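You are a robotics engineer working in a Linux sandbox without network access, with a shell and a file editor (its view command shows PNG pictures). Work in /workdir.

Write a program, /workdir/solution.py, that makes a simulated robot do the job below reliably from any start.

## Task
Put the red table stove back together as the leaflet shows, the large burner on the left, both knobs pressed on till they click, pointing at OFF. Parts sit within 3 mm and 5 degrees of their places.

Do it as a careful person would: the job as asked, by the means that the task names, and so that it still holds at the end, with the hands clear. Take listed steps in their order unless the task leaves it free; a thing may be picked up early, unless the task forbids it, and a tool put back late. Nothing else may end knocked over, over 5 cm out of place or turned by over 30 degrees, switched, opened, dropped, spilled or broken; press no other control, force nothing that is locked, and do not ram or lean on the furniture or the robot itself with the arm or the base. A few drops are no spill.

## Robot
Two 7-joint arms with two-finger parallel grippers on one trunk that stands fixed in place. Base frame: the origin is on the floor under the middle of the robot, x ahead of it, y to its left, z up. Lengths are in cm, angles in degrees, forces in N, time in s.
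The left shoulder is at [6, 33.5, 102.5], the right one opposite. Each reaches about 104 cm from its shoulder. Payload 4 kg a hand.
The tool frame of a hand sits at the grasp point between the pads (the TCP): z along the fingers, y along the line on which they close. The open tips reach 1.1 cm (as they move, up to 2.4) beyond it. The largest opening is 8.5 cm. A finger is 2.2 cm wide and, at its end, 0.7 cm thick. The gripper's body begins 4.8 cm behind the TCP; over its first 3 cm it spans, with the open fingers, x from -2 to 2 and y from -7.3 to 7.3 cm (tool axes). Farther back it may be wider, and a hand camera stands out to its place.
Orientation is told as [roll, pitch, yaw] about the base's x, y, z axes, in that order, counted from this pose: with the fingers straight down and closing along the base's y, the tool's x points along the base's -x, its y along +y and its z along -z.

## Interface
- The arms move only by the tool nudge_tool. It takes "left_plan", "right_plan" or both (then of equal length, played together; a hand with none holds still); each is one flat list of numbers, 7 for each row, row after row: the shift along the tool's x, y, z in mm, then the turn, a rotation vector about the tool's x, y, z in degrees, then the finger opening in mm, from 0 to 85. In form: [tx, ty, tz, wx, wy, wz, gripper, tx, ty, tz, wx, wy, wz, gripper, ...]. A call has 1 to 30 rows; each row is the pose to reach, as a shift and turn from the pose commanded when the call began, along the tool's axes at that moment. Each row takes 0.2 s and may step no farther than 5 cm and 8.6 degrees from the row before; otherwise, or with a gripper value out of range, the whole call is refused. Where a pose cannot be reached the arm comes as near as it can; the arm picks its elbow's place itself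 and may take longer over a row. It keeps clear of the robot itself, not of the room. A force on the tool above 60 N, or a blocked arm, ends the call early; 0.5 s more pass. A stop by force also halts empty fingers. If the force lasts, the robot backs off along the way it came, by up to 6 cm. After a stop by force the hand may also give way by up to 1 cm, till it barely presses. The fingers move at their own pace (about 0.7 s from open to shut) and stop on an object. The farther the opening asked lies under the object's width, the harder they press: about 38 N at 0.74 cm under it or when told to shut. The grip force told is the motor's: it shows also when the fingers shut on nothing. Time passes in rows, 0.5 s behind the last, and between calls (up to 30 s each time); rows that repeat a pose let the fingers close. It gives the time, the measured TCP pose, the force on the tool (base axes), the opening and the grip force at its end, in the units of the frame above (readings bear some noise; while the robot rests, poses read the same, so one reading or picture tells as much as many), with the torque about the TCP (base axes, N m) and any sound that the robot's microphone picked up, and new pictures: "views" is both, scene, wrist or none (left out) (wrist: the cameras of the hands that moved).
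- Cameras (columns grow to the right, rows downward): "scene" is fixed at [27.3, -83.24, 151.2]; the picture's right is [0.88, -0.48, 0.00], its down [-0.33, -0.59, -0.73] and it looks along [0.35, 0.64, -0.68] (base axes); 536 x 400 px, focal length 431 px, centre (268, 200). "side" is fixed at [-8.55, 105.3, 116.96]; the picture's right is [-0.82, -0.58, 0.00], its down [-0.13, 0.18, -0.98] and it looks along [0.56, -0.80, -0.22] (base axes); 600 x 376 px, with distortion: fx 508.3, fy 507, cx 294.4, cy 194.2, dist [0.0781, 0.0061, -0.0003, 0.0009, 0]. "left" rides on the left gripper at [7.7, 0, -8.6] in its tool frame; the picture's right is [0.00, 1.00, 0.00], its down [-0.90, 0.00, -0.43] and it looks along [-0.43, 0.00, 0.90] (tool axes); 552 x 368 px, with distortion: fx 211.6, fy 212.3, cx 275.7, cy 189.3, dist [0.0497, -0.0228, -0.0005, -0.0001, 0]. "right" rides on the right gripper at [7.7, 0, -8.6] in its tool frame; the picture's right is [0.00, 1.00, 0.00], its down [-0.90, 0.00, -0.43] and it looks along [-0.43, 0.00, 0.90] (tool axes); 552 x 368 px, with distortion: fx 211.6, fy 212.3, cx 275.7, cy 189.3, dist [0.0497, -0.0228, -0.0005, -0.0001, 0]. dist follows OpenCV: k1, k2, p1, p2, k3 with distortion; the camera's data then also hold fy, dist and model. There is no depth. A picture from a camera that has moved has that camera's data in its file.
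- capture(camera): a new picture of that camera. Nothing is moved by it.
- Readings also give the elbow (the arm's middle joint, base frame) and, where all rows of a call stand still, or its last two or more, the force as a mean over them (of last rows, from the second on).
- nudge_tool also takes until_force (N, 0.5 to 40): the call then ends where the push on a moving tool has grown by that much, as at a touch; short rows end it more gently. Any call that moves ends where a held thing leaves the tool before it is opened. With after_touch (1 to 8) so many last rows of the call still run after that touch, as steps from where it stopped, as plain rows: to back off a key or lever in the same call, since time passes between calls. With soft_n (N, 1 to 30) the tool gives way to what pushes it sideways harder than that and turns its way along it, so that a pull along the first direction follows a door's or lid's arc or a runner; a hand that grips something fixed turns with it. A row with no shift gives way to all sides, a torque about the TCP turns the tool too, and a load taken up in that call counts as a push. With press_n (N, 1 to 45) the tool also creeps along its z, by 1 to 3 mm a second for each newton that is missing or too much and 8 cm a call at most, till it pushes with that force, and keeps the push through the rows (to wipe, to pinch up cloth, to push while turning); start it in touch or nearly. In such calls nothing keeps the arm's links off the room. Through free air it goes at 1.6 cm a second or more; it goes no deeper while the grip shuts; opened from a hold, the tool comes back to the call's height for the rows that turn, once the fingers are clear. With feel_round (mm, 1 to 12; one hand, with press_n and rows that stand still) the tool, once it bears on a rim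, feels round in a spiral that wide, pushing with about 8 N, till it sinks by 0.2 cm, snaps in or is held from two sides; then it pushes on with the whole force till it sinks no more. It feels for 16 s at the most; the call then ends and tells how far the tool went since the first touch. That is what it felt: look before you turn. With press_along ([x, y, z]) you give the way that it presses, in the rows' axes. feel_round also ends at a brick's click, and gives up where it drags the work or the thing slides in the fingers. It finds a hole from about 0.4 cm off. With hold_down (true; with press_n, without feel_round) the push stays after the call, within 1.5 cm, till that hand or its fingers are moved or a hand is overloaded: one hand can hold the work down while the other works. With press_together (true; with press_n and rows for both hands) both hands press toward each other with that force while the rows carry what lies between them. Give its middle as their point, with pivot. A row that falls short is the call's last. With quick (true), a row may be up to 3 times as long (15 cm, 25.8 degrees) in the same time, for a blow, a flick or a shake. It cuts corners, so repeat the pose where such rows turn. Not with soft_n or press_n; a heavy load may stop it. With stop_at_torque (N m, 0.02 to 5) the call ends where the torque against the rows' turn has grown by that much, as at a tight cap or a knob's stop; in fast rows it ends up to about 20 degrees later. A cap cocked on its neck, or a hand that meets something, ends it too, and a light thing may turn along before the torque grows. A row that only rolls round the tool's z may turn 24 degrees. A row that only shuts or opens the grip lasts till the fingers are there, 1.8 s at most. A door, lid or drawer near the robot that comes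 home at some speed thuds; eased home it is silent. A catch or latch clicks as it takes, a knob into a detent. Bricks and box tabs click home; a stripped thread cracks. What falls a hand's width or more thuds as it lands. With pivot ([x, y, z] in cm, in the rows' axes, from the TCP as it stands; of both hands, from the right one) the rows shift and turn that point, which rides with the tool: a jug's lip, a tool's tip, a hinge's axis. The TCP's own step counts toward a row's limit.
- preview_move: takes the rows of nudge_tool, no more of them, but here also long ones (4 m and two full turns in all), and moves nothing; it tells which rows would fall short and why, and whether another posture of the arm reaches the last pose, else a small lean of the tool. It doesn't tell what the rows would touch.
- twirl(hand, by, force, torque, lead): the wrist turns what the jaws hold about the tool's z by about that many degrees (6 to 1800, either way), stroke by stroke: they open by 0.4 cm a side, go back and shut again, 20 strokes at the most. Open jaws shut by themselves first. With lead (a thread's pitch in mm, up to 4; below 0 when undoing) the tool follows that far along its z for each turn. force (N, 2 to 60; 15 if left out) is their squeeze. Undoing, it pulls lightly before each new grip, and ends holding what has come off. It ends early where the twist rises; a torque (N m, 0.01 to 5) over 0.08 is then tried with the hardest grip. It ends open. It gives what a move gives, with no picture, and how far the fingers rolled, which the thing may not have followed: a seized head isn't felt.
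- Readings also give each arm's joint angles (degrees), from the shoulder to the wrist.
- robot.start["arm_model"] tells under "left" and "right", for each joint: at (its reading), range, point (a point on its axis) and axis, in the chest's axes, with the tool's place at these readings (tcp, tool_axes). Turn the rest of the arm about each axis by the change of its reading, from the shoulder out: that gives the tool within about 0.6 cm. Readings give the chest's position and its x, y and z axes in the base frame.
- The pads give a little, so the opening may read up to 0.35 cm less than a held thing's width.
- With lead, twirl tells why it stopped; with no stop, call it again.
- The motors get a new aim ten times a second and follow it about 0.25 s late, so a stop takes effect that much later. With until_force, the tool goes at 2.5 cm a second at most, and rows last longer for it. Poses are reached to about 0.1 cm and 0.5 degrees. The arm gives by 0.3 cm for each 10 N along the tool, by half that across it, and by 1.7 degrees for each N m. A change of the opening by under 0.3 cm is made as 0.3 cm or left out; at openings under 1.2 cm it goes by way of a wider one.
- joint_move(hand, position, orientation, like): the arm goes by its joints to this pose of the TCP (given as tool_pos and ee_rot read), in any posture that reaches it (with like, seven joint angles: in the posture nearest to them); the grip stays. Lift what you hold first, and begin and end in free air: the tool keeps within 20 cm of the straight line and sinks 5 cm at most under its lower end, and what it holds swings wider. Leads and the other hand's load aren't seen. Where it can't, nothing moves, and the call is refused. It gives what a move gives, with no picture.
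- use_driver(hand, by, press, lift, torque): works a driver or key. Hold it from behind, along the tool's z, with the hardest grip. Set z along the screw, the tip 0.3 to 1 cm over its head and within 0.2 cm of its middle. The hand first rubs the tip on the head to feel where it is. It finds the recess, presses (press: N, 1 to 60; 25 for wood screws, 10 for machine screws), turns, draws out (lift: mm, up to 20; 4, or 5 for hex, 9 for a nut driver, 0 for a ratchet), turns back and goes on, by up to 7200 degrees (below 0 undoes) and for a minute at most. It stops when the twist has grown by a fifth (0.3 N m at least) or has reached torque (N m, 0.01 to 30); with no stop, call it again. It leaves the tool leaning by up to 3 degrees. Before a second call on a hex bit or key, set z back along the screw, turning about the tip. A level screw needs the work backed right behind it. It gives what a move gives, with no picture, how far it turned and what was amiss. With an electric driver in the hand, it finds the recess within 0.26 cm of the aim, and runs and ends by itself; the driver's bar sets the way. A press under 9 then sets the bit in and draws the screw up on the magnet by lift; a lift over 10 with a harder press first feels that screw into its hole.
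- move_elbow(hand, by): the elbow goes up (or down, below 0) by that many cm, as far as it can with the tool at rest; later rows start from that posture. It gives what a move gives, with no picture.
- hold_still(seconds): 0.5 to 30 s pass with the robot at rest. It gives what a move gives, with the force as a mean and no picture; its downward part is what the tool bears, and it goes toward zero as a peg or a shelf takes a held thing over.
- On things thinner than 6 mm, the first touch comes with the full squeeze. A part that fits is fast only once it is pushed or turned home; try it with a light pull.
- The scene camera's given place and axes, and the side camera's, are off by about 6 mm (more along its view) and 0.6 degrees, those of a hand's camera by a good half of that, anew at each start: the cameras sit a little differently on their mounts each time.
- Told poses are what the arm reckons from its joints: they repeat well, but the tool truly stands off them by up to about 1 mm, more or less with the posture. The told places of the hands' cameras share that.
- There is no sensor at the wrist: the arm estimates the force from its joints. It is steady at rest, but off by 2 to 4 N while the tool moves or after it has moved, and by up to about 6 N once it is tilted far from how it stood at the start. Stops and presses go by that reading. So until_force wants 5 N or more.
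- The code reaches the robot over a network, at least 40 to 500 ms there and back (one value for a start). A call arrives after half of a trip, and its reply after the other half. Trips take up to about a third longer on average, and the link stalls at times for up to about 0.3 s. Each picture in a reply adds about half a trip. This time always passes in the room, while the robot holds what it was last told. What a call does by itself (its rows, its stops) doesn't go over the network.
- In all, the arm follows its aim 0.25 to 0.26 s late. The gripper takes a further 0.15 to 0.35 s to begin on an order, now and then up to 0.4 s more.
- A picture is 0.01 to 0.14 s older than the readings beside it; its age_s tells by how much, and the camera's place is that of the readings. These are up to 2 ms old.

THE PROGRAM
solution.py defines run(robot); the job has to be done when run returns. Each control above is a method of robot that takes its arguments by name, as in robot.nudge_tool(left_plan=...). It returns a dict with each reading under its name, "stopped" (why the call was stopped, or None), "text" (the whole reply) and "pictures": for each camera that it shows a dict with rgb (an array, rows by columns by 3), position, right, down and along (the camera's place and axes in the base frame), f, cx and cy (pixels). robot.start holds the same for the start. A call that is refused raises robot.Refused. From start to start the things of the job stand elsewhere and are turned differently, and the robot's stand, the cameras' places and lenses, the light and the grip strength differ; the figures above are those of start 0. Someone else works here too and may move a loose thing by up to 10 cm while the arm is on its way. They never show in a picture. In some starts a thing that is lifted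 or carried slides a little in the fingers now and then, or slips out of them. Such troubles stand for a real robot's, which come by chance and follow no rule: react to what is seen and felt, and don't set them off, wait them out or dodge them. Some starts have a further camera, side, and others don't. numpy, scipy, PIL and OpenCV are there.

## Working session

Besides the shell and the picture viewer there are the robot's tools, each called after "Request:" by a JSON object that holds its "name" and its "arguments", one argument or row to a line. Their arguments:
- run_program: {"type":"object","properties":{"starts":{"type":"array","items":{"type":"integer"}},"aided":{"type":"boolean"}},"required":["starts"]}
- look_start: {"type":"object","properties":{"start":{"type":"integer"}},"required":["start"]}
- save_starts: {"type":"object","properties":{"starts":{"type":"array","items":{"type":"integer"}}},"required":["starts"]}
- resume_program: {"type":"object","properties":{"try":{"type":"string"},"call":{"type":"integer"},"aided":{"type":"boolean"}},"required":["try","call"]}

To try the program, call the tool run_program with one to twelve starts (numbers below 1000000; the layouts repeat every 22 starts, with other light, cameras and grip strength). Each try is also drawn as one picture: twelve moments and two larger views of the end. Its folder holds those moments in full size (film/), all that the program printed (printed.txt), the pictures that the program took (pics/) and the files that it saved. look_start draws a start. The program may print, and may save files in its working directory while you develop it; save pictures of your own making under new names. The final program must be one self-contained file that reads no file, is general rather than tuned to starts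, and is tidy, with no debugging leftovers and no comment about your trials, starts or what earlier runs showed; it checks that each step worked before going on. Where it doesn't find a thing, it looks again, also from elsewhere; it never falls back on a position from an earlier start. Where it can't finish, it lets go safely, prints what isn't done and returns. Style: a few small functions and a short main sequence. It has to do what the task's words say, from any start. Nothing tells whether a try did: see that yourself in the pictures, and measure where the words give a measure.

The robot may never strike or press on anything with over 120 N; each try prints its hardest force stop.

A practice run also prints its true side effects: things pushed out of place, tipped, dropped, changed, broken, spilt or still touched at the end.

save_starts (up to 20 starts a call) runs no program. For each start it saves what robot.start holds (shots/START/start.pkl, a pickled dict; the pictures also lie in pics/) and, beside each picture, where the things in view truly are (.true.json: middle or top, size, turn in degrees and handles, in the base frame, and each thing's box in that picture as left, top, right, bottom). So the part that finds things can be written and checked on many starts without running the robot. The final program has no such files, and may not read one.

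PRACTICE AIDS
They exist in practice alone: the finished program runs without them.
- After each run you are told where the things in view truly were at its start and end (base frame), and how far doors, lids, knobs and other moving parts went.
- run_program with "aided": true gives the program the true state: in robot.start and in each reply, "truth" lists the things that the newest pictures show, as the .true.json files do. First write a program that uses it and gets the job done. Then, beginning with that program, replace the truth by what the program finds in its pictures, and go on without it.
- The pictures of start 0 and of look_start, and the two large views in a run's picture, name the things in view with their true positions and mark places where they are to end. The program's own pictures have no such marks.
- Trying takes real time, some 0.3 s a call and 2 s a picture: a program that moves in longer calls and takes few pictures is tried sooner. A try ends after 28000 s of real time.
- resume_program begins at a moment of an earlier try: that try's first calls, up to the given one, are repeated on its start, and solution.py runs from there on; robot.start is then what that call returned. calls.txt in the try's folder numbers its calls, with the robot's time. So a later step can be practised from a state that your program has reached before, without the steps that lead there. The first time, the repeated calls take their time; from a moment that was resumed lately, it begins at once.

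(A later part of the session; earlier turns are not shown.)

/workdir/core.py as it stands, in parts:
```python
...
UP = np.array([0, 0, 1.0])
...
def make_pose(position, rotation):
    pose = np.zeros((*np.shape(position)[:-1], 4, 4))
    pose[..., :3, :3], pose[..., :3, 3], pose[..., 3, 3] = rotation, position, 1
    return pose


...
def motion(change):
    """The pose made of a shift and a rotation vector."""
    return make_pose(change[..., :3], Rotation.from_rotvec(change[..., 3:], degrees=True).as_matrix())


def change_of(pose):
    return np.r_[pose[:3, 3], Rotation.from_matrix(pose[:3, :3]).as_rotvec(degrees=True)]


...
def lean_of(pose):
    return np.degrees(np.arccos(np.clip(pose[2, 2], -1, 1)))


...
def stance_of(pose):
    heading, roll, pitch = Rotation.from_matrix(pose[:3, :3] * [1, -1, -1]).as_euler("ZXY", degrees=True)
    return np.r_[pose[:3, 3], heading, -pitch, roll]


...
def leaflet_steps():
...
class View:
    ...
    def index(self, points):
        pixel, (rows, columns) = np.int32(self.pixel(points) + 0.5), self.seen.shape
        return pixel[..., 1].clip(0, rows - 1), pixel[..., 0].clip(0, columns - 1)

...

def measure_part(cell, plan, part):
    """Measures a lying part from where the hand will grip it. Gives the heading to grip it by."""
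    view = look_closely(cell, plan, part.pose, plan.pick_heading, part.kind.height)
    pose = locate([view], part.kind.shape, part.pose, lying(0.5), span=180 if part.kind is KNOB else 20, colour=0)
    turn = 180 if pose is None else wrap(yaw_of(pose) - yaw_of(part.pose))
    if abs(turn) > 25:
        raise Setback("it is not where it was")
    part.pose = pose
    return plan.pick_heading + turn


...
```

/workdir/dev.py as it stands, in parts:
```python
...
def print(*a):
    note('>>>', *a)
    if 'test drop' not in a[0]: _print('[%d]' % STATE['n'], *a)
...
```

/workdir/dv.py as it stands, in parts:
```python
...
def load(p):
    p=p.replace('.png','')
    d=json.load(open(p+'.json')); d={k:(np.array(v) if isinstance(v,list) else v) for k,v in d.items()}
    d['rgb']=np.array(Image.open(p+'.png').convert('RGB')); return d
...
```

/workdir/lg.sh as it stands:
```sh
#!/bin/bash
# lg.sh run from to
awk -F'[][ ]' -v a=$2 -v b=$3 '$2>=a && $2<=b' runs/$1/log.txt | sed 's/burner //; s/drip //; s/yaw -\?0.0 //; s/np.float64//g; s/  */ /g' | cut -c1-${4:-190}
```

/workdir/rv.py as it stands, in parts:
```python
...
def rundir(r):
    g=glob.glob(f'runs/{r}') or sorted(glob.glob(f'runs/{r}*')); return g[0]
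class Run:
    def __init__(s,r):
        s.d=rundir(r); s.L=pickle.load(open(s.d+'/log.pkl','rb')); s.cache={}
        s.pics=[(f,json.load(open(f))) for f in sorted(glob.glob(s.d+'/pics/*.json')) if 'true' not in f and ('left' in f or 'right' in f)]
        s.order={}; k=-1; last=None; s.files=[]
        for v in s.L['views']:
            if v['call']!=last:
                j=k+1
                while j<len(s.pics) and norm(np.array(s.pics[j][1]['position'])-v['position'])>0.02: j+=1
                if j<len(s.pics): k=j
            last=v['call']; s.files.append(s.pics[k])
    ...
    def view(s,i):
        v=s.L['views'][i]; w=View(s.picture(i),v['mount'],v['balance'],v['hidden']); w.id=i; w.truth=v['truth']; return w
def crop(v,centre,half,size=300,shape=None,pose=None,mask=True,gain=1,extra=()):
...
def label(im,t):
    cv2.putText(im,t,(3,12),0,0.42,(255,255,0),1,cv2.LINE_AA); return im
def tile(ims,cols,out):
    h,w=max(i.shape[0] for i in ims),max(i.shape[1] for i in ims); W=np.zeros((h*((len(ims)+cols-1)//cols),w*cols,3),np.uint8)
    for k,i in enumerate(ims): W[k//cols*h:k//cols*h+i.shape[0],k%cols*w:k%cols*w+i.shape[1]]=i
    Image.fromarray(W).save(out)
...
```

View /workdir/tmp/a.png

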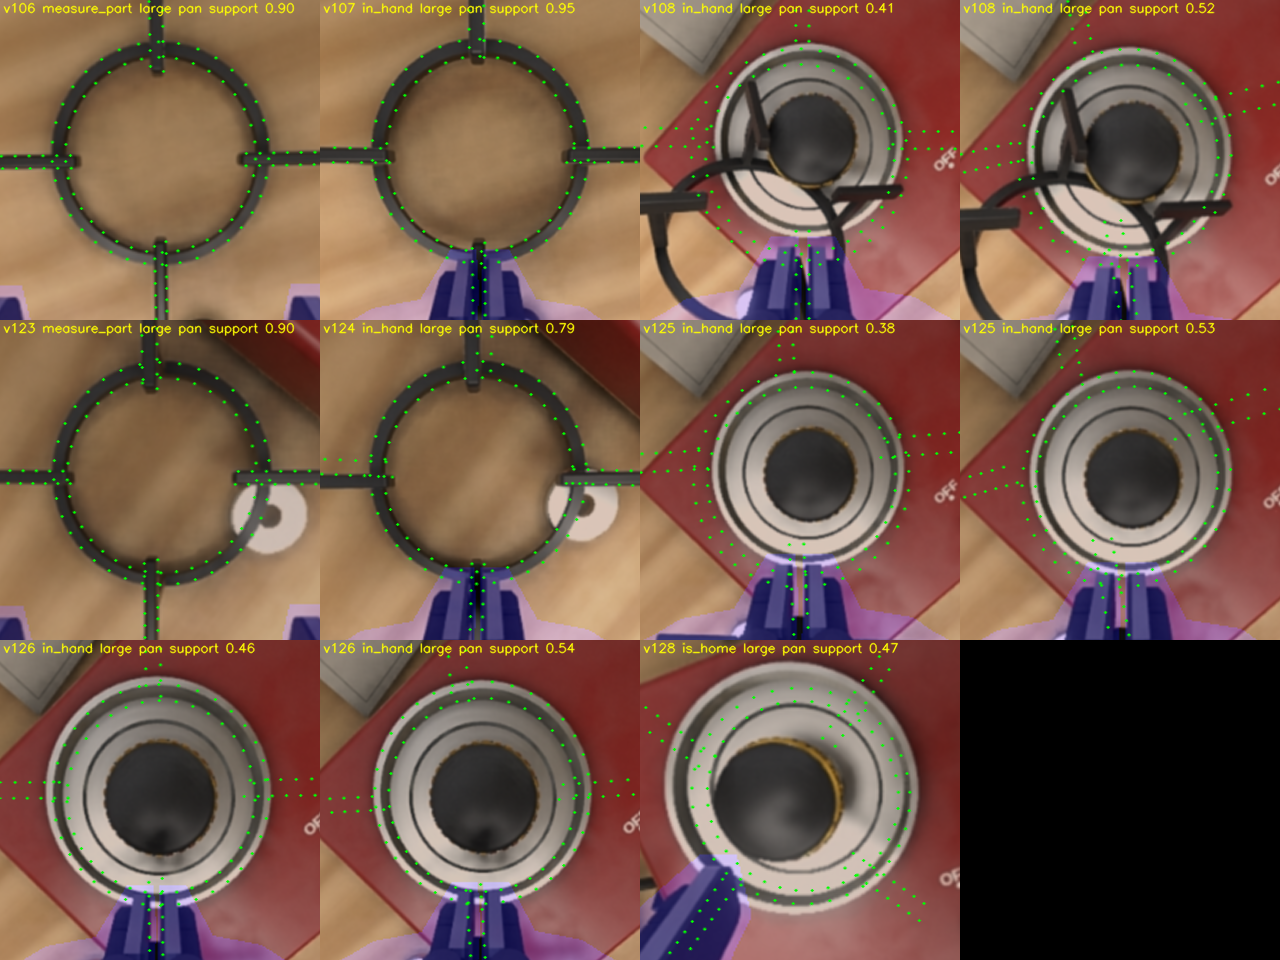

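```bash
cd /workdir && cat > sl.py <<'E'
import sys,glob,pickle,numpy as np
from core import *
np.set_printoptions(precision=2,suppress=True,linewidth=200)
tot={}
for d in sorted(sum((glob.glob(f'runs/{r}*') for r in sys.argv[1:]),[])):
    try: L=pickle.load(open(d+'/log.pkl','rb'))
    except Exception: continue
    prev=None;k=0;out=[]
    for f in L['fits']:
        if f['who']=='measure_part': prev=np.eye(4);k=0; tot[f['name'].split()[-1]]=tot.get(f['name'].split()[-1],0)+1
        if f['who']!='in_hand' or prev is None: continue
        c=L['views'][f['views'][0]]['call']
        if not f['ok']:
            if np.max(f['spread'])>2.9*1 and f['spread'][0]>.29: out.append(f"{f['name']}[{c}] #{k} NONE"); k+=1
            continue
        rel=inv(f['pivot'])@f['pose']@inv(f['guess'])@f['pivot']
        ch=change_of(rel@inv(prev)); prev=rel
        if norm(ch[:3])>.2 or norm(ch[3:])>(6 if 'ring' in f['name'] else 3.5): out.append(f"{f['name']}[{c}] #{k} {ch.round(1)}")
        k+=1
    print(d[5:]); [print('   ',o.replace('burner ','').replace('drip ','')) for o in out]
print(tot)
E
python3 sl.py 019 020 023 2>&1 | cut -c1-120
```

```text
019_start301
    large ring[57] #0 [-0.   0.  -0.  -4.1  1.7  7.2]
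    large ring[63] #3 [-0.   0.   0.1 12.9  0.7  1.2]
    large ring[65] #4 [  0.   -0.    0.  -11.6   0.7  -0.1]
    large ring[72] #7 [ 0.  -0.  -0.1 -8.8  1.3 -1.2]
    large ring[77] #9 [-0.   0.   0.2 15.8  0.5  1.3]
    small ring[131] #3 [-0.  0. -0. 15.  1.  4.]
    small ring[133] #4 [ -0.    0.    0.  -20.    0.1   2.8]
    small ring[149] #9 [-0.   0.   0.  17.1  0.   1.8]
    small ring[173] #0 [-0.   0.   0.  -5.5  0.5  4. ]
    small ring[193] #9 [-0.   0.   0.1 13.8 -0.2  1.4]
    large cap[346] #2 [ 0.2 -0.   0.1  0.   2.2  0. ]
    large cap[348] #3 [-0.2  0.1 -0.2 -0.1 -2.6  0. ]
    large cap[350] #4 [ 0.2 -0.   0.1  0.1  2.4 -0. ]
    small pan support[422] #4 [ 0.   0.  -0.3 -0.3 -0.7 -0. ]
019_start302
    small ring[83] #0 [-0.   0.  -0.   7.4  0.7 -2.6]
020_start303
020_start304
    large cup[74] #1 [ 0.3  0.1 -0.  -0.1  1.2  0. ]
023_start302
023_start308
    small ring[92] #0 [-0.  -0.   0.  -6.2 -1.7 -1.6]
023_start309
    small pan support[276] #5 [-0.  -0.   0.2  0.2 -0.3  0.1]
023_start310
    large ring[69] #0 [-0.   0.1  0.1 -5.7 -0.6 -3.2]
    large ring[71] #1 [-0.1 -0.1 -0.1 -3.5 -6.1 -2.4]
    large ring[96] #12 [-0.  -0.   0.  13.6 -4.4  0.4]
023_start311
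    large ring[61] #1 [-0.  -0.  -0.  -6.6 -2.  -1.8]
    small ring[93] #0 [-0.   0.  -0.   7.4 -1.2  2.2]
023_start312
023_start313
    large ring[56] #0 [-0.1 -0.2  0.  -5.2 -2.9 -4.1]
    large ring[62] #3 [-0.  -0.2 -0.1 -0.6 -2.1  1.2]
    large ring[65] #4 [ 0.   0.3  0.2  0.7  2.  -1.7]
    large ring[68] #5 [-0.  -0.2 -0.1  1.  -2.1  1.1]
    large ring[82] #12 [ 0.   0.   0.  13.1 -0.9 -1.3]
    large pan support[293] #1 NONE
    large pan support[333] #0 [-0.2 -0.   0.8  1.4 -2.5  1.9]
    large pan support[335] #1 NONE
    large pan support[339] #2 NONE
    large pan support[341] #3 NONE
023_start314
    knob[370] #1 [-0.2  0.  -0.1 -0.  -0.1 -0. ]
    knob[372] #2 [ 0.4  0.   0.1 -0.1  0.3 -0.1]
023_start315
    large cap[225] #3 [ 0.2  0.  -0.1  0.1 -2.2  0. ]
    small pan support[305] #4 [ 0.   0.   0.3  0.3  0.3 -0. ]
    bezel[326] #1 [ 0.1  0.1 -0.2 -0.1 -3.2 -0. ]
023_start316
    large ring[56] #0 [-0.1 -0.1  0.1 -4.1 -3.4 -4.1]
    knob[377] #0 [-0.1  0.1  0.   0.1  8.3  0. ]
{'ring': 31, 'cup': 30, 'crown': 32, 'cap': 23, 'support': 22, 'bezel': 22, 'knob': 28, 'cup^': 1, 'crown^': 1}
```

```bash
cd /workdir && grep -H '>>>' runs/023*/log.txt | sed 's/runs.023_start//; s/log.txt://' | cut -c1-140; ls runs/023_start313/film
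```

```text
302/[388 827s] >>> The stove is together.
308/[305 585s] >>> left bezel: it slipped out of the fingers; looking again
308/[427 838s] >>> The stove is together.
309/[288 511s] >>> left bezel: it is not where it was; looking again
309/[403 731s] >>> The stove is together.
310/[53 122s] >>> large drip ring: it is not where it was; looking again
310/[97 204s] >>> large drip ring: it did not go in; looking again
310/[473 916s] >>> The stove is together.
311/[78 177s] >>> small drip ring: it is not where it was; looking again
311/[396 776s] >>> The stove is together.
312/[392 715s] >>> The stove is together.
313/[83 174s] >>> large drip ring: it did not go in; looking again
313/[294 588s] >>> large pan support: it slipped out of the fingers; looking again
313/[351 702s] >>> large pan support: it does not sit right; looking again
313/[381 761s] >>> large pan support: it was not found; looking again
313/[411 833s] >>> large pan support: it was not found; looking again
313/[441 903s] >>> large pan support: it was not found; looking again
313/[471 972s] >>> large pan support: it was not found; looking again
313/[501 1045s] >>> large pan support: it was not found; looking again
313/[531 1118s] >>> large pan support: it was not found; looking again
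313/[531 1118s] >>> Stopping: the large pan support could not be put on
313/[532 1133s] >>> Not done: large pan support, small pan support, left bezel, right bezel, left knob, right knob
314/[396 725s] >>> right knob: it did not go in; looking again
314/[459 838s] >>> The stove is together.
315/[199 374s] >>> large burner cap: it is not where it was; looking again
315/[430 799s] >>> The stove is together.
316/[94 224s] >>> large burner cup: it is not where it was; looking again
316/[407 884s] >>> The stove is together.
00_0s.png
01_47s.png
02_90s.png
03_129s.png
04_181s.png
05_271s.png
06_376s.png
07_520s.png
08_722s.png
09_848s.png
10_1004s.png
11_1133s.png
```

```bash
cd /workdir && python3 - <<'E'
import pickle,numpy as np
from core import *
np.set_printoptions(precision=1,suppress=True,linewidth=200)
L=pickle.load(open('runs/023_start313/log.pkl','rb'))
def pose(r,s='left'):
    return make_pose(r[s+'_tool_pos'],Rotation.from_euler('xyz',r[s+'_ee_rot'],degrees=True).as_matrix()*[-1,1,-1])
for c,v in ((292,107),(334,124)):
    P=pose(L['calls'][c-3][2]); f=[f for f in L['fits'] if f['views']==[v]][-1]; load=inv(P)@f['pose']
    rows=np.array(L['calls'][c-1][1]['left_plan']).reshape(-1,7)
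    for r in rows[::2]:
        T=P@motion(np.r_[r[:3]/10,r[3:6]]); print(stance_of(T),'foot',(T@load)[:3,3])
    print(L['calls'][c-1][2]['text'])
for v in (0,107,108,125):
  for t in L['views'][v]['truth']:
    if any(w in t['name'] for w in ('leaf','stove','large pan','large burner cap')): print(v,t['name'],t['centre'],t.get('size'),t['yaw'],t['tilt'])
E
```

```text
[ 79.8  38.6  82.3 -19.2  14.8   0. ] foot [85.4 36.7 75.8]
[ 79.5  37.5  84.  -20.3  14.8   0. ] foot [85.  35.5 77.6]
[ 79.1  35.8  81.6 -21.8  14.8   0. ] foot [84.5 33.6 75.2]
[ 78.2  32.3  81.6 -24.9  14.9   0. ] foot [83.5 29.9 75.2]
[ 77.4  29.2  82.  -27.6  14.9   0. ] foot [82.6 26.5 75.6]
[ 77.3  28.9  85.6 -28.   15.    0. ] foot [82.5 26.1 79.1]
[ 76.8  27.1  87.6 -29.5  15.    0. ] foot [82.  24.3 81.2]
[ 76.2  24.4  88.8 -32.   15.    0. ] foot [81.1 21.3 82.3]
[ 75.6  22.   90.1 -34.1  15.1   0. ] foot [80.4 18.7 83.7]
[ 75.1  20.2  92.2 -35.7  15.1   0. ] foot [79.9 16.8 85.7]
[ 74.3  16.7  92.2 -38.8  15.1   0.1] foot [78.9 13.  85.7]
[ 73.5  13.2  92.2 -41.9  15.2   0.1] foot [77.9  9.3 85.7]
[ 72.8  10.3  92.1 -44.4  15.2   0.1] foot [77.   6.2 85.7]
[ 72.6   9.7  92.1 -44.9  15.3   0.1] foot [76.8  5.6 85.7]
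time: 585.5
left_tool_pos: [72.65, 9.75, 93.26]
left_ee_rot: [-1.3, 15.7, 134.8]
left_contact_force: [-0.8, 5.5, 8.9]
left_ft_torque: [-0.09, 0.48, -0.03]
left_gripper_width: 0.63
left_grip_force: 29.0
left_joint angles: [15.1, 49.9, -3.1, 52.4, -4.4, 63.4, 29.7]
left_elbow: [37.19, 25.2, 129.6]
right_tool_pos: [56.09, -48.04, 104.2]
right_ee_rot: [0.2, 20.0, 170.2]
right_contact_force: [0.0, 1.7, 0.5]
right_ft_torque: [-0.45, 0.05, 0.1]
right_gripper_width: 8.52
right_grip_force: 0.2
right_joint angles: [-13.8, 16.3, 6.2, 91.5, -6.0, 52.6, 12.4]
right_elbow: [17.39, -36.3, 142.79]
left joints allow a turn about the tool's z of: [160.0, -230.0]
chest position: [-0.04, -0.02, 102.48]
chest axes: [[1.0, 0.0, 0.0003], [0.0, 1.0, 0.0], [-0.0003, 0.0, 1.0]]
[ 72.1  27.5  82.8 -54.3  13.5  -3.9] foot [74.7 22.9 75.2]
[ 72.1  27.5  85.8 -54.3  13.5  -3.9] foot [74.7 22.9 78.2]
[ 72.1  27.4  89.3 -54.3  13.6  -3.9] foot [74.7 22.8 81.7]
[ 72.3  24.5  90.3 -52.4  14.2  -3.5] foot [75.2 19.9 82.8]
[ 72.4  22.9  92.4 -51.4  14.5  -3.3] foot [75.4 18.4 84.9]
[ 72.6  20.3  93.4 -49.7  15.1  -2.9] foot [75.8 15.8 86. ]
[ 72.8  16.7  93.3 -47.4  15.9  -2.4] foot [76.3 12.4 85.9]
[ 73.1  13.2  93.1 -45.2  16.6  -1.9] foot [76.9  8.9 85.8]
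[ 73.3  10.2  93.  -43.3  17.3  -1.5] foot [77.3  6.1 85.7]
[ 73.3   9.6  93.  -42.9  17.4  -1.5] foot [77.4  5.5 85.7]
time: 677.9
left_tool_pos: [73.41, 9.74, 92.92]
left_ee_rot: [0.9, 17.1, 137.0]
left_contact_force: [-1.4, 5.7, -0.6]
left_ft_torque: [0.04, -0.1, -0.15]
left_gripper_width: 0.6
left_grip_force: 28.4
left_joint angles: [12.4, 51.1, -7.2, 51.2, -3.1, 63.0, 27.9]
left_elbow: [38.0, 26.49, 129.01]
right_tool_pos: [56.07, -47.92, 103.98]
right_ee_rot: [-0.1, 19.8, 170.3]
right_contact_force: [-0.2, 0.7, 1.1]
right_ft_torque: [-0.34, -0.03, 0.06]
right_gripper_width: 8.52
right_grip_force: 0.1
right_joint angles: [-18.4, 16.5, 0.3, 91.6, -4.1, 52.4, 10.9]
right_elbow: [17.21, -37.3, 142.81]
left joints allow a turn about the tool's z of: [170.0, -220.0]
chest position: [-0.01, -0.01, 102.48]
chest axes: [[1.0, 0.0, 0.0], [0.0, 1.0, -0.0001], [0.0, 0.0001, 1.0]]
0 large burner cap [54.1, -0.3, 74.6] [5.4, 5.4, 1.2] -93.0 0
0 large pan support [85.4, 36.6, 76.7] [11.8, 11.8, 5.5] -154.0 0
0 stove knob bezel [69.4, 20.7, 74.4] [4.4, 4.4, 0.8] -82.0 0
0 stove knob bezel [57.9, -37.8, 74.4] [4.4, 4.4, 0.8] -140.0 0
0 black stove knob [74.0, 38.1, 75.2] [3.4, 3.4, 2.5] -97.0 0
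0 black stove knob [84.5, -47.0, 75.2] [3.4, 3.4, 2.5] -73.0 0
0 red table stove [74.0, -5.0, 77.9] [41.0, 23.0, 7.8] -90.0 0
107 large burner cap [76.9, 5.5, 84.0] [5.4, 5.4, 1.2] -93.0 0
107 large pan support [85.4, 36.7, 77.9] [11.8, 11.8, 5.5] -154.0 0
107 stove knob bezel [69.4, 20.7, 74.4] [4.4, 4.4, 0.8] -82.0 0
107 stove knob bezel [57.9, -37.8, 74.4] [4.4, 4.4, 0.8] -140.0 0
107 black stove knob [74.0, 38.1, 75.2] [3.4, 3.4, 2.5] -97.0 0
107 black stove knob [84.5, -47.0, 75.2] [3.4, 3.4, 2.5] -73.0 0
107 red table stove [74.0, -5.0, 77.9] [41.0, 23.0, 7.8] -90.0 0
107 leaflet [100.3, -11.7, 87.3] [42.0, 19.3, 26.5] -83.0 0
108 large burner cap [76.8, 5.3, 84.0] [5.4, 5.4, 1.2] -85.0 0
108 large pan support [75.5, 10.1, 86.3] [11.8, 11.8, 5.5] -169.0 45
108 stove knob bezel [69.4, 20.7, 74.4] [4.4, 4.4, 0.8] -82.0 0
108 stove knob bezel [57.9, -37.8, 74.4] [4.4, 4.4, 0.8] -140.0 0
108 black stove knob [74.0, 38.1, 75.2] [3.4, 3.4, 2.5] -97.0 0
108 black stove knob [84.5, -47.0, 75.2] [3.4, 3.4, 2.5] -73.0 0
108 red table stove [74.0, -5.0, 77.9] [41.0, 23.0, 7.8] -90.0 0
108 leaflet [100.3, -11.7, 87.3] [42.0, 19.3, 26.5] -83.0 0
125 large burner cap [76.7, 5.7, 84.0] [5.4, 5.4, 1.2] -84.0 0
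125 large pan support [68.8, 14.5, 87.3] [11.8, 11.8, 5.5] -107.0 124
125 stove knob bezel [69.0, 20.5, 74.4] [4.4, 4.4, 0.8] -82.0 0
125 stove knob bezel [57.9, -37.8, 74.4] [4.4, 4.4, 0.8] -140.0 0
125 black stove knob [74.0, 38.1, 75.2] [3.4, 3.4, 2.5] -97.0 0
125 black stove knob [84.5, -47.0, 75.2] [3.4, 3.4, 2.5] -73.0 0
125 red table stove [74.0, -5.0, 77.9] [41.0, 23.0, 7.8] -90.0 0
125 leaflet [100.3, -11.7, 87.3] [42.0, 19.3, 26.5] -83.0 0
```

```bash
cd /workdir && ./lg.sh 023_start310 54 125 170; echo; ./lg.sh 023_start313 48 108 170
```

```text
[59 129s] search 12s large ring D err [-0.07 0.02 0.01] lean 0.0/0 [68.03 41.42 74.61]
[59 129s] PLAN large ring cost 6 left tilt 15 h 30->-45 roll 18 1.8s
[61 147s] fit aim_at large seat v28 sc 0.66 sh 1.00 col 0.8 mv [ 0.09 -0.03 0. ] 
[61 147s] aim [ 0. -0.02 0. ]
[63 151s] fit measure_part large ring v29 sc 0.78 sh 1.00 col 1.0 mv [-0.04 -0.03 0. ] err [-0.11 -0.01 0.01] lean 0.0/0 
[69 161s] fit in_hand large ring v30 sc 0.58 sh 0.97 col 0.9 mv [-0.21 -0.38 -0.71] err [-0.09 -0.12 -0.12] lean 5.7/6 
[71 168s] fit in_hand large ring v31 sc 0.52 sh 0.96 col 0.9 mv [-0.93 0.56 -0.91] err [-0.16 0. 0.13] lean 6.2/7 
[73 170s] fit in_hand large ring v32 sc 0.59 sh 0.96 col 0.9 mv [-0.78 0.53 -1.11] err [-0.13 -0.04 -0.05] lean 1.7/1 
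[75 172s] fit in_hand large ring v33 sc 0.57 sh 0.98 col 0.9 mv [-0.82 0.56 -1.07] err [-0.12 -0.03 0.01] lean 0.1/3 
[78 177s] fit in_hand large ring v34 sc 0.48 sh 0.79 col 0.9 mv [-0.85 0.64 -0.77] err [-0.07 -0.08 -0.09] lean 3.3/5 
[80 180s] fit in_hand large ring v35 sc 0.67 sh 0.98 col 0.9 mv [-0.87 0.7 -0.85] err [-0. -0. 0.06] lean 3.3/4 
[83 184s] fit in_hand large ring v36 sc 0.64 sh 0.96 col 0.9 mv [-0.89 0.6 -1.01] err [-0.14 -0. -0.04] lean 3.3/1 
[85 186s] fit in_hand large ring v37 sc 0.61 sh 1.00 col 0.9 mv [-0.93 0.61 -0.89] err [-0.12 -0.02 -0.02] lean 0.3/3 
[87 189s] fit in_hand large ring v38 sc 0.51 sh 0.94 col 0.9 mv [-0.89 0.71 -0.68] err [-0.03 -0.01 -0.01] lean 2.2/4 
[89 192s] fit in_hand large ring v39 sc 0.66 sh 1.00 col 0.9 mv [-0.89 0.75 -0.64] err [-0.07 0.02 0.07] lean 3.2/4 
[92 195s] fit in_hand large ring v40 sc 0.55 sh 0.92 col 0.9 mv [-0.89 0.64 -0.78] err [-0.16 -0. -0.01] lean 2.6/1 
[94 198s] fit in_hand large ring v41 sc 0.55 sh 0.96 col 0.9 mv [-0.92 0.64 -0.77] err [-0.17 -0.02 0.01] lean 0.4/3 
[95 201s] follow insert {'until_force': 7} off [-0. -0.21 0.34 -0.03 0.31 0.6 ] F [-0.6, -5.5, 5.7] w 0.39
[96 201s] fit in_hand large ring v42 sc 0.74 sh 1.00 col 0.9 mv [-0.97 0.85 0.86] err [-0.05 0.03 0.04] lean 14.7/16 
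[97 204s] follow insert {} off [ 0.05 0.23 -0.35 0.3 -0.3 -0.54] F [-0.2, -2.2, -2.5] w 0.35
[97 204s] >>> large ring: it did not go in; looking again
[99 213s] text {'until_force': 7} ['stopped in row 8 (left hand): the force on the tool changed by as much as was asked; the comman']
[99 213s] follow set_down {'until_force': 7} off [ 0.11 -0.06 0.32 0.05 0.29 0.48] F [0.1, -2.7, 1.4] w 0.35
[109 227s] search 10s large ring D err [-0.04 0.07 0.01] lean 0.0/0 [55.46 35.07 74.61]
[109 227s] PLAN large ring cost 7 left tilt 15 h 1->-45 roll 18 1.5s
[111 242s] fit aim_at large seat v46 sc 0.71 sh 0.97 col 0.8 mv [0.1 0.02 0. ] 
[111 242s] aim [0. 0.05 0. ]
[113 246s] fit measure_part large ring v47 sc 0.75 sh 1.00 col 1.0 mv [-0.04 -0.02 0. ] err [-0.08 0.05 0.01] lean 0.0/0 
[119 256s] fit in_hand large ring v48 sc 0.59 sh 0.98 col 0.9 mv [-0.12 -0.02 -0.37] err [-0.06 0.02 -0. ] lean 3.3/3 
[121 263s] fit in_hand large ring v49 sc 0.65 sh 0.95 col 0.9 mv [-0.09 0.15 -0.35] err [-0.04 0.09 -0.01] lean 0.9/1 
[124 266s] fit in_hand large ring v50 sc 0.65 sh 0.98 col 0.9 mv [-0.11 0.1 -0.45] err [-0.04 0.07 0.03] lean 0.5/0 

[49 118s] fit aim_at large seat v23 sc 0.79 sh 1.00 col 0.9 mv [-0.03 0.22 0. ] 
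[49 118s] aim [-0.03 0.22 0. ]
[51 122s] fit measure_part large ring v24 sc 0.65 sh 1.00 col 1.0 mv [0.05 0.02 0. ] err [-0.05 0.04 0.02] lean 0.0/0 
[56 131s] fit in_hand large ring v25 sc 0.67 sh 1.00 col 0.9 mv [-0.63 -0.05 -0.53] err [-0.05 0.1 0.11] lean 5.6/5 
[58 138s] fit in_hand large ring v26 sc 0.65 sh 0.98 col 0.9 mv [-0.52 0.29 -0.72] err [0.02 0.06 0.04] lean 1.3/1 
[60 140s] fit in_hand large ring v27 sc 0.54 sh 0.89 col 0.9 mv [-0.54 0.19 -0.83] err [-0.11 -0.09 -0.06] lean 2.7/1 
[62 142s] fit in_hand large ring v28 sc 0.58 sh 0.97 col 0.9 mv [-0.54 0.32 -0.63] err [-0.04 0.06 0.09] lean 2.8/2 
[65 146s] fit in_hand large ring v29 sc 0.51 sh 0.91 col 0.9 mv [-0.6 0.19 -0.88] err [-0.16 -0.01 -0.1 ] lean 2.6/0 
[68 151s] fit in_hand large ring v30 sc 0.49 sh 0.81 col 0.9 mv [-0.6 0.3 -0.52] err [-0.02 -0.02 0.05] lean 2.5/3 
[70 154s] fit in_hand large ring v31 sc 0.54 sh 0.97 col 0.9 mv [-0.53 0.2 -1.1 ] err [-0.06 0.02 0.11] lean 5.3/5 
[72 157s] fit in_hand large ring v32 sc 0.54 sh 0.90 col 0.9 mv [-0.54 0.2 -1.22] err [-0.13 -0.09 -0.03] lean 2.3/1 
[74 159s] fit in_hand large ring v33 sc 0.52 sh 0.88 col 0.9 mv [-0.59 0.2 -1.23] err [-0.14 -0. -0.04] lean 0.5/2 
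[76 163s] fit in_hand large ring v34 sc 0.56 sh 0.83 col 0.9 mv [-0.55 0.35 -0.77] err [ 0.01 -0. 0.04] lean 3.3/4 
[78 166s] fit in_hand large ring v35 sc 0.68 sh 1.00 col 0.9 mv [-0.52 0.36 -0.81] err [-0.02 0.12 0.09] lean 3.5/4 
[80 168s] fit in_hand large ring v36 sc 0.62 sh 0.90 col 0.9 mv [-0.55 0.3 -0.82] err [-0.02 0.08 0.09] lean 0.1/1 
[81 172s] text {'until_force': 7} ['stopped in row 11 (left hand): the force on the tool changed by as much as was asked; the comma']
[81 172s] follow insert {'until_force': 7} off [-0.03 -0.22 0.25 -0.02 0.43 -0.19] F [1.4, -0.2, 1.9] w 0.36
[82 172s] fit in_hand large ring v37 sc 0.70 sh 1.00 col 0.9 mv [-0.68 0.43 0.64] err [0. 0.07 0.1 ] lean 12.9/14 
[83 174s] >>> large ring: it did not go in; looking again
[85 183s] text {'until_force': 7} ['stopped in row 8 (left hand): the force on the tool changed by as much as was asked; the comman']
[85 183s] follow set_down {'until_force': 7} off [ 0.02 -0.18 0.24 -0.12 0.06 0.04] F [1.5, 0.3, 1.4] w 0.36
[95 198s] search 11s large ring D err [-0.14 0.06 0.02] lean 0.0/0 [55.46 33.66 74.62]
[95 198s] PLAN large ring cost 5 left tilt 15 h 1->-15 roll -18 1.7s
[97 214s] fit aim_at large seat v41 sc 0.81 sh 1.00 col 0.9 mv [-0.05 0.2 0. ] 
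[97 214s] aim [-0.02 -0.02 0. ]
[99 218s] fit measure_part large ring v42 sc 0.69 sh 1.00 col 1.0 mv [0.03 0.05 0. ] err [-0.11 0.11 0.02] lean 0.0/0 
[101 222s] text {'hand': 'left', 'by': 20} ['ELBOW']
[105 228s] fit in_hand large ring v43 sc 0.56 sh 0.83 col 0.9 mv [ 0.03 -0.01 -0.09] err [-0.11 0.06 -0.01] lean 0.2/0 
[107 236s] fit in_hand large ring v44 sc 0.68 sh 0.97 col 0.9 mv [ 0.06 0.02 -0.09] err [-0.06 0.06 0.04] lean 0.9/1 
```

```bash
cd /workdir && ./lg.sh 023_start314 358 460 170
```

```text
[359 645s] aim [0.03 0.01 0. ]
[361 648s] fit measure_part knob v132 sc 0.63 sh 0.97 col 0.9 mv [-0.04 -0.12 0. ] err [ 0.17 -0.02 0.06] yaw 1.0 lean 0.0/0 
[368 659s] fit in_hand knob v133 sc 0.48 sh 1.00 col 0.8 mv [-0.01 -0.04 0. ] err [ 0.18 0. -0.02] yaw -0.1 lean 0.1/1 
[370 666s] fit in_hand knob v134 sc 0.36 sh 0.92 col 0.7 mv [-0.26 -0.05 0.07] err [-0.12 0.07 0.42] lean 0.2/0 
[372 667s] fit in_hand knob v135 sc 0.25 sh 0.90 col 0.8 mv [ 0.11 -0.06 -0.06] err [ 0.23 -0. 0.32] yaw 0.2 lean 0.1/0 
[374 669s] fit in_hand knob v136 sc 0.19 sh 1.00 col 0.8 mv [ 0.01 -0.02 -0.04] err [0.16 0.08 0.36] lean 0.3/0 
[375 669s] fit in_hand knob v137 sc 0.17 sh 0.95 col 0.8 mv [ 0.02 -0.02 -0.04] err [0.17 0.08 0.36] lean 0.3/0 
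[376 672s] text {'until_force': 7} ['stopped in row 8 (right hand): the force on the tool changed by as much as was asked; the comma']
[376 672s] follow insert {'until_force': 7} off [ 0.06 -0.02 0.62 -0.03 -0.06 -0.03] F [-0.2, 0.4, 2.3] w 1.2
[377 681s] text {'press_n': 10, 'feel_round': 4} ['the right tool went since the first touch: [-0.23, -0.16, 0.03]', 'stopped in row 5 (right hand): it sank and bears aga
[378 681s] fit in_hand knob v138 sc 0.37 sh 1.00 col 0.8 mv [ 0.04 -0.06 -0.05] err [0.12 0.05 0.3 ] yaw 0.1 lean 3.3/3 
[380 683s] fit in_hand knob v139 sc 0.31 sh 1.00 col 0.8 mv [ 0.05 -0.06 -0.06] err [0.16 0.03 0.38] lean 3.3/3 
[382 685s] fit in_hand knob v140 sc 0.18 sh 0.90 col 0.8 mv [ 0.06 -0.05 -0.05] err [ 0.23 -0.01 0.31] yaw 0.1 lean 0.1/0 
[383 687s] text {'until_force': 7} ['stopped in row 5 (right hand): the force on the tool changed by as much as was asked; the comma']
[383 687s] follow insert {'until_force': 7} off [-0.01 -0.03 1.16 -0.06 0.03 0.1 ] F [-0.5, 0.6, 1.5] w 1.2
[384 695s] text {'press_n': 10, 'feel_round': 4} ['the right tool went since the first touch: [-0.21, -0.13, 0.03]', 'stopped in row 5 (right hand): it sank and bears aga
[385 695s] fit in_hand knob v141 sc 0.30 sh 0.97 col 0.8 mv [ 0.03 -0.04 -0.06] err [0.16 0.08 0.29] yaw -0.8 lean 3.1/3 
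[387 697s] fit in_hand knob v142 sc 0.25 sh 0.89 col 0.6 mv [-0.05 -0.02 -0.03] err [ 0.17 -0.02 0.53] yaw 0.2 lean 3.2/2 
[391 702s] fit in_hand knob v143 sc 0.19 sh 1.00 col 0.6 mv [-0.05 -0. -0. ] err [0.12 0.09 0.52] lean 0.2/2 
[393 706s] text {'until_force': 7} ['stopped in row 7 (right hand): the force on the tool changed by as much as was asked; the comma']
[393 706s] follow insert {'until_force': 7} off [-0.1 -0.04 0.81 -0. -0.08 0.1 ] F [2.0, 1.4, 3.2] w 1.2
[394 723s] text {'press_n': 10, 'feel_round': 4} ['the right tool went since the first touch: [0.15, 0.14, -0.06]']
[395 723s] fit in_hand knob v144 sc 0.35 sh 0.97 col 0.8 mv [ 0.06 -0.04 -0.05] err [0.13 0.08 0.39] yaw 0.1 lean 0.4/2 
[396 725s] follow insert {} off [-0.08 -0.04 -0.83 0.05 -0.1 -0.19] F [3.3, 0.2, -1.3] w 1.2
[396 725s] >>> right knob: it did not go in; looking again
[400 734s] text {'until_force': 7} ['stopped in row 6 (right hand): the force on the tool changed by as much as was asked; the comma']
[400 734s] follow set_down {'until_force': 7} off [-0.09 0.14 0.56 0.01 0.01 0.3 ] F [-0.7, 0.3, 3.5] w 1.2
[411 748s] search 8s knob DOUBT err [ 0.29 -0.1 0.06] yaw -0.4 lean 0.0/0 [ 55.59 -11. 75.26]
[429 785s] survey 1.2s ((21.5), (-15.5), (26.0)) 1 []
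[435 793s] search 7s knob D err [0.18 0.04 0.06] yaw -1.2 lean 0.0/0 [ 55.48 -10.86 75.26]
[435 793s] PLAN knob cost 7 right tilt 15 h 19->0 roll 0 0.1s
[437 802s] aim [-0.04 -0. 0. ]
[439 804s] fit measure_part knob v160 sc 0.72 sh 0.98 col 0.9 mv [ 0. -0. 0.] err [0.18 0.04 0.06] yaw -0.2 lean 0.0/0 
[444 812s] fit in_hand knob v161 sc 0.46 sh 0.97 col 0.7 mv [-0.03 -0.05 0.02] err [0.15 0.04 0.03] yaw -0.4 lean 0.1/0 
[446 816s] fit in_hand knob v162 sc 0.16 sh 0.89 col 0.7 mv [-0.03 -0.04 0. ] err [ 0.08 0.03 -0.01] yaw -0.2 lean 0.1/0 
[449 819s] fit in_hand knob v163 sc 0.14 sh 0.97 col 0.8 mv [-0.03 -0.01 0.02] err [0.08 0.03 0.06] yaw -0.7 lean 0.1/0 
[451 822s] fit in_hand knob v164 sc 0.19 sh 0.92 col 0.8 mv [ 0. -0.03 0.02] err [0.16 0.03 0.03] yaw -1.0 lean 0.3/0 
[452 826s] text {'press_n': 32} ['heard: snap']
[454 830s] follow let_go {} off [ 0.03 0.01 -2.14 -0.1 -0.8 0. ] F [0.1, 0.0, -0.2] w 2.6
[458 834s] fit is_home knob v165 sc 0.48 sh 0.95 col 0.8 mv [ 0.06 -0.01 0. ] err [ 0.14 -0. -0.04] yaw -0.3 lean 0.0/0 
[459 838s] >>> The stove is together.
[459 838s] wall 1818 cpu 92 {'joint_move': 22, 'capture': 285, 'nudge_tool': 1410, 'move_elbow': 3}
```

```bash
cd /workdir && cat > r1.py <<'E'
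import sys,glob,pickle,numpy as np
from core import *
np.set_printoptions(precision=2,suppress=True,linewidth=200)
# at each insert's end: estimated and true offsets from the goal
for d in sorted(sum((glob.glob(f'runs/{r}*') for r in sys.argv[2:]),[])):
    L=pickle.load(open(d+'/log.pkl','rb'))
    st=[t for t in L['views'][5]['truth'] if t['name']=='red table stove'][0]['centre']
    for f in L['fits']:
        if f['who']!='in_hand' or sys.argv[1] not in f['name'] or not f['ok']: continue
        v=L['views'][f['views'][0]]; c=v['call']; kw=L['calls'][c-2][1]
        if 'until_force' not in kw and 'feel_round' not in kw: continue
        t=[t for t in v['truth'] if f['name'] in t['name']][0]
        kind=[s.kind for s in leaflet_steps() if s.kind.name==f['name']][0]
        g=np.array([st[0]+2.8,st[1]+(10.5 if 'large' in f['name'] else -10.5),80+kind.level])
        r=L['calls'][c-2][2]; s=[k for k in kw if 'plan' in k][0][:-5]
        print(d[-3:],c,f['name'][:5],'est',f['pose'][:3,3]-g,'%.1f'%lean_of(f['pose']),'true',np.array(t['centre'])-g-UP*kind.height/2,t['tilt'],'F',r[s+'_contact_force'],'stop' if r['stopped'] else '', 'feel' if 'feel_round' in kw else '')
E
python3 r1.py ring 023; python3 rv.py 023_start310 tmp/a.png 32 33 34 35 37 38 41 42
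```

```text
302 64 large est [-0.08 -0.04  0.02] 0.4 true [ 0.  -0.1  0.1] 0 F [-1.7, 1.7, 4.8]  
302 87 small est [ 0.07 -0.01 -0.11] 2.5 true [ 0.  0. -0.] 0 F [0.1, 1.4, 2.9]  
308 76 large est [-0.05  0.14  0.11] 1.6 true [0.  0.  0.2] 1 F [-1.9, 0.1, -1.4]  
308 98 small est [-0.02 -0.02 -0.11] 1.9 true [-0.1 -0.1 -0. ] 0 F [0.6, 0.2, 1.7]  
309 62 large est [ 0.04 -0.1  -0.01] 0.2 true [ 0.  -0.1  0.1] 1 F [0.7, -0.2, 2.0]  
309 86 small est [ 0.01  0.07 -0.06] 0.2 true [ 0.   0.1 -0. ] 0 F [1.8, -1.0, 0.7]  
310 78 large est [-0.04  0.04  0.41] 3.3 true [0.  0.1 0.5] 5 F [-1.5, -4.2, 4.9]  
310 87 large est [-0.02 -0.09  0.39] 2.2 true [ 0.  -0.1  0.4] 4 F [-0.1, -2.0, 4.1]  
310 96 large est [0.03 0.16 1.96] 14.7 true [0.  0.  1.9] 16 F [-0.6, -5.5, 5.7]  
310 131 large est [ 0.05  0.08 -0.01] 0.1 true [ 0.1  0.  -0. ] 0 F [-0.4, -2.6, 3.9]  
310 153 small est [-0.1  -0.05  0.05] 0.4 true [ 0.  -0.1  0.1] 1 F [-1.6, -1.4, 2.0]  
311 67 large est [ 0.04 -0.09  0.04] 0.2 true [ 0.  -0.1 -0. ] 0 F [4.3, -0.9, 3.4]  
311 101 small est [0.09 0.16 0.02] 3.1 true [0.1 0.  0.1] 1 F [-1.2, -0.9, 4.6]  
312 66 large est [ 0.03 -0.09  0.05] 0.4 true [ 0.  0. -0.] 0 F [-0.1, -0.9, -0.2]  
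312 91 small est [-0.07  0.01  0.04] 0.7 true [ 0.  -0.1  0.1] 1 F [0.6, 1.1, 0.1]  
313 68 large est [-0.04  0.1   0.35] 2.5 true [0.  0.1 0.3] 3 F [0.5, -0.8, 0.2]  
313 76 large est [-0.1   0.03  0.44] 3.3 true [-0.1  0.   0.4] 4 F [-0.3, 1.7, 0.9]  
313 82 large est [-0.13  0.09  1.62] 12.9 true [-0.2 -0.1  1.5] 14 F [1.4, -0.2, 1.9] stop 
313 111 large est [-0.    0.05 -0.01] 0.2 true [ 0.1  0.  -0. ] 0 F [1.5, 2.6, 0.5]  
313 135 small est [ 0.06 -0.22 -0.  ] 0.3 true [ 0.  0. -0.] 0 F [0.8, 1.4, 2.4]  
314 65 large est [-0.11 -0.05  0.11] 0.8 true [ 0.  0. -0.] 0 F [-0.8, -1.2, 2.9]  
314 88 small est [ 0.09  0.1  -0.07] 1.2 true [ 0.  0. -0.] 0 F [0.5, 1.0, 2.1]  
315 65 large est [ 0.06 -0.01  0.03] 0.1 true [ 0.   0.1 -0. ] 0 F [0.0, -0.3, 2.4]  
315 90 small est [-0.04  0.01  0.03] 0.6 true [ 0.  0. -0.] 0 F [-1.4, 2.7, 2.8]  
316 62 large est [-0.04  0.04  0.08] 0.3 true [0.  0.  0.1] 1 F [-1.9, 1.2, 1.4]  
316 84 small est [ 0.01 -0.21 -0.02] 0.1 true [ 0.  -0.1 -0. ] 0 F [0.0, 0.4, 2.5]  
```

View /workdir/tmp/a.png

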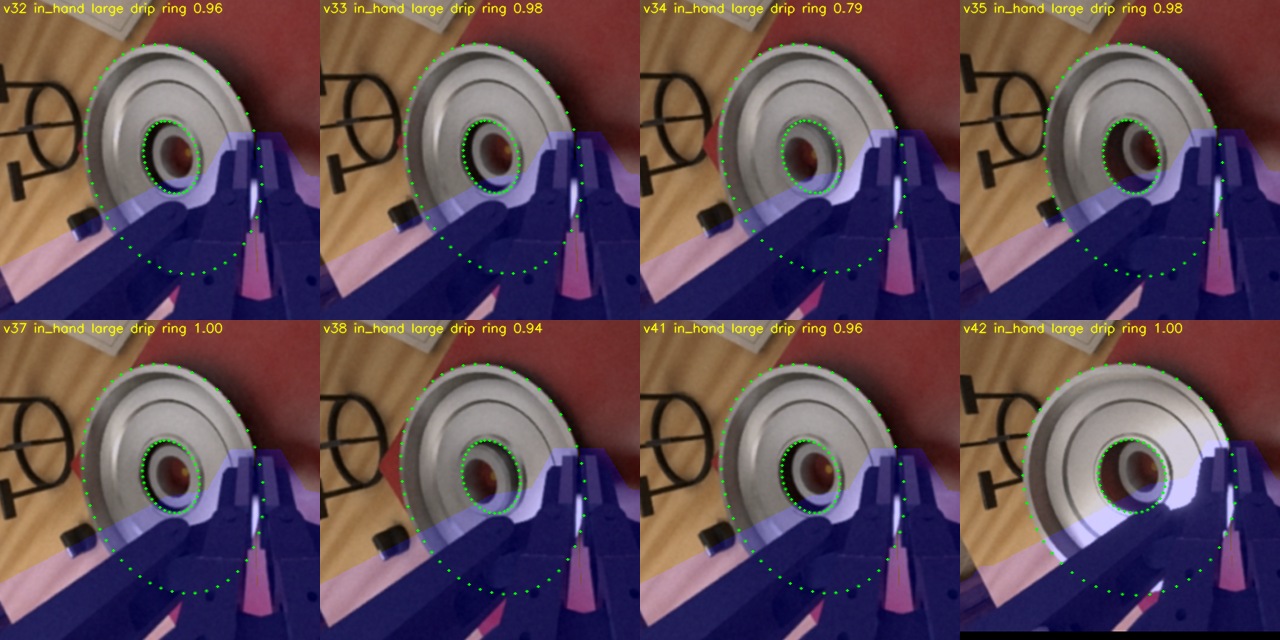

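```bash
cd /workdir && python3 - <<'E'
from rv import *
R=Run('023_start313'); ims=[]
print([ (i,v['call']) for i,v in enumerate(R.L['views'])][128:150])
for i in (108,132,133,134,135,136,137,138):
    v=R.view(i); t=[t for t in v.truth if 'large pan' in t['name']][0]
    c=np.array(t['centre']); print(i,c,t['tilt'],v.seen[v.index(c)])
    ims.append(label(crop(v,c,10,400,gain=1.5),f'v{i}'))
tile(ims,4,'tmp/a.png')
E
```

```text
[(128, 345), (129, 347), (130, 349), (131, 351), (132, 353), (133, 355), (134, 357), (135, 359), (136, 361), (137, 363), (138, 365), (139, 368), (140, 370), (141, 372), (142, 374), (143, 377), (144, 379), (145, 381), (146, 383), (147, 385), (148, 387), (149, 389)]
108 [75.5 10.1 86.3] 45 1
132 [71.1 20.  79.9] 91 1
133 [71.1 20.  79.9] 91 1
134 [71.1 20.  79.9] 91 1
135 [71.1 20.  79.9] 91 0
136 [71.1 20.  79.9] 91 0
137 [71.1 20.  79.9] 91 1
138 [71.1 20.  79.9] 91 1
```

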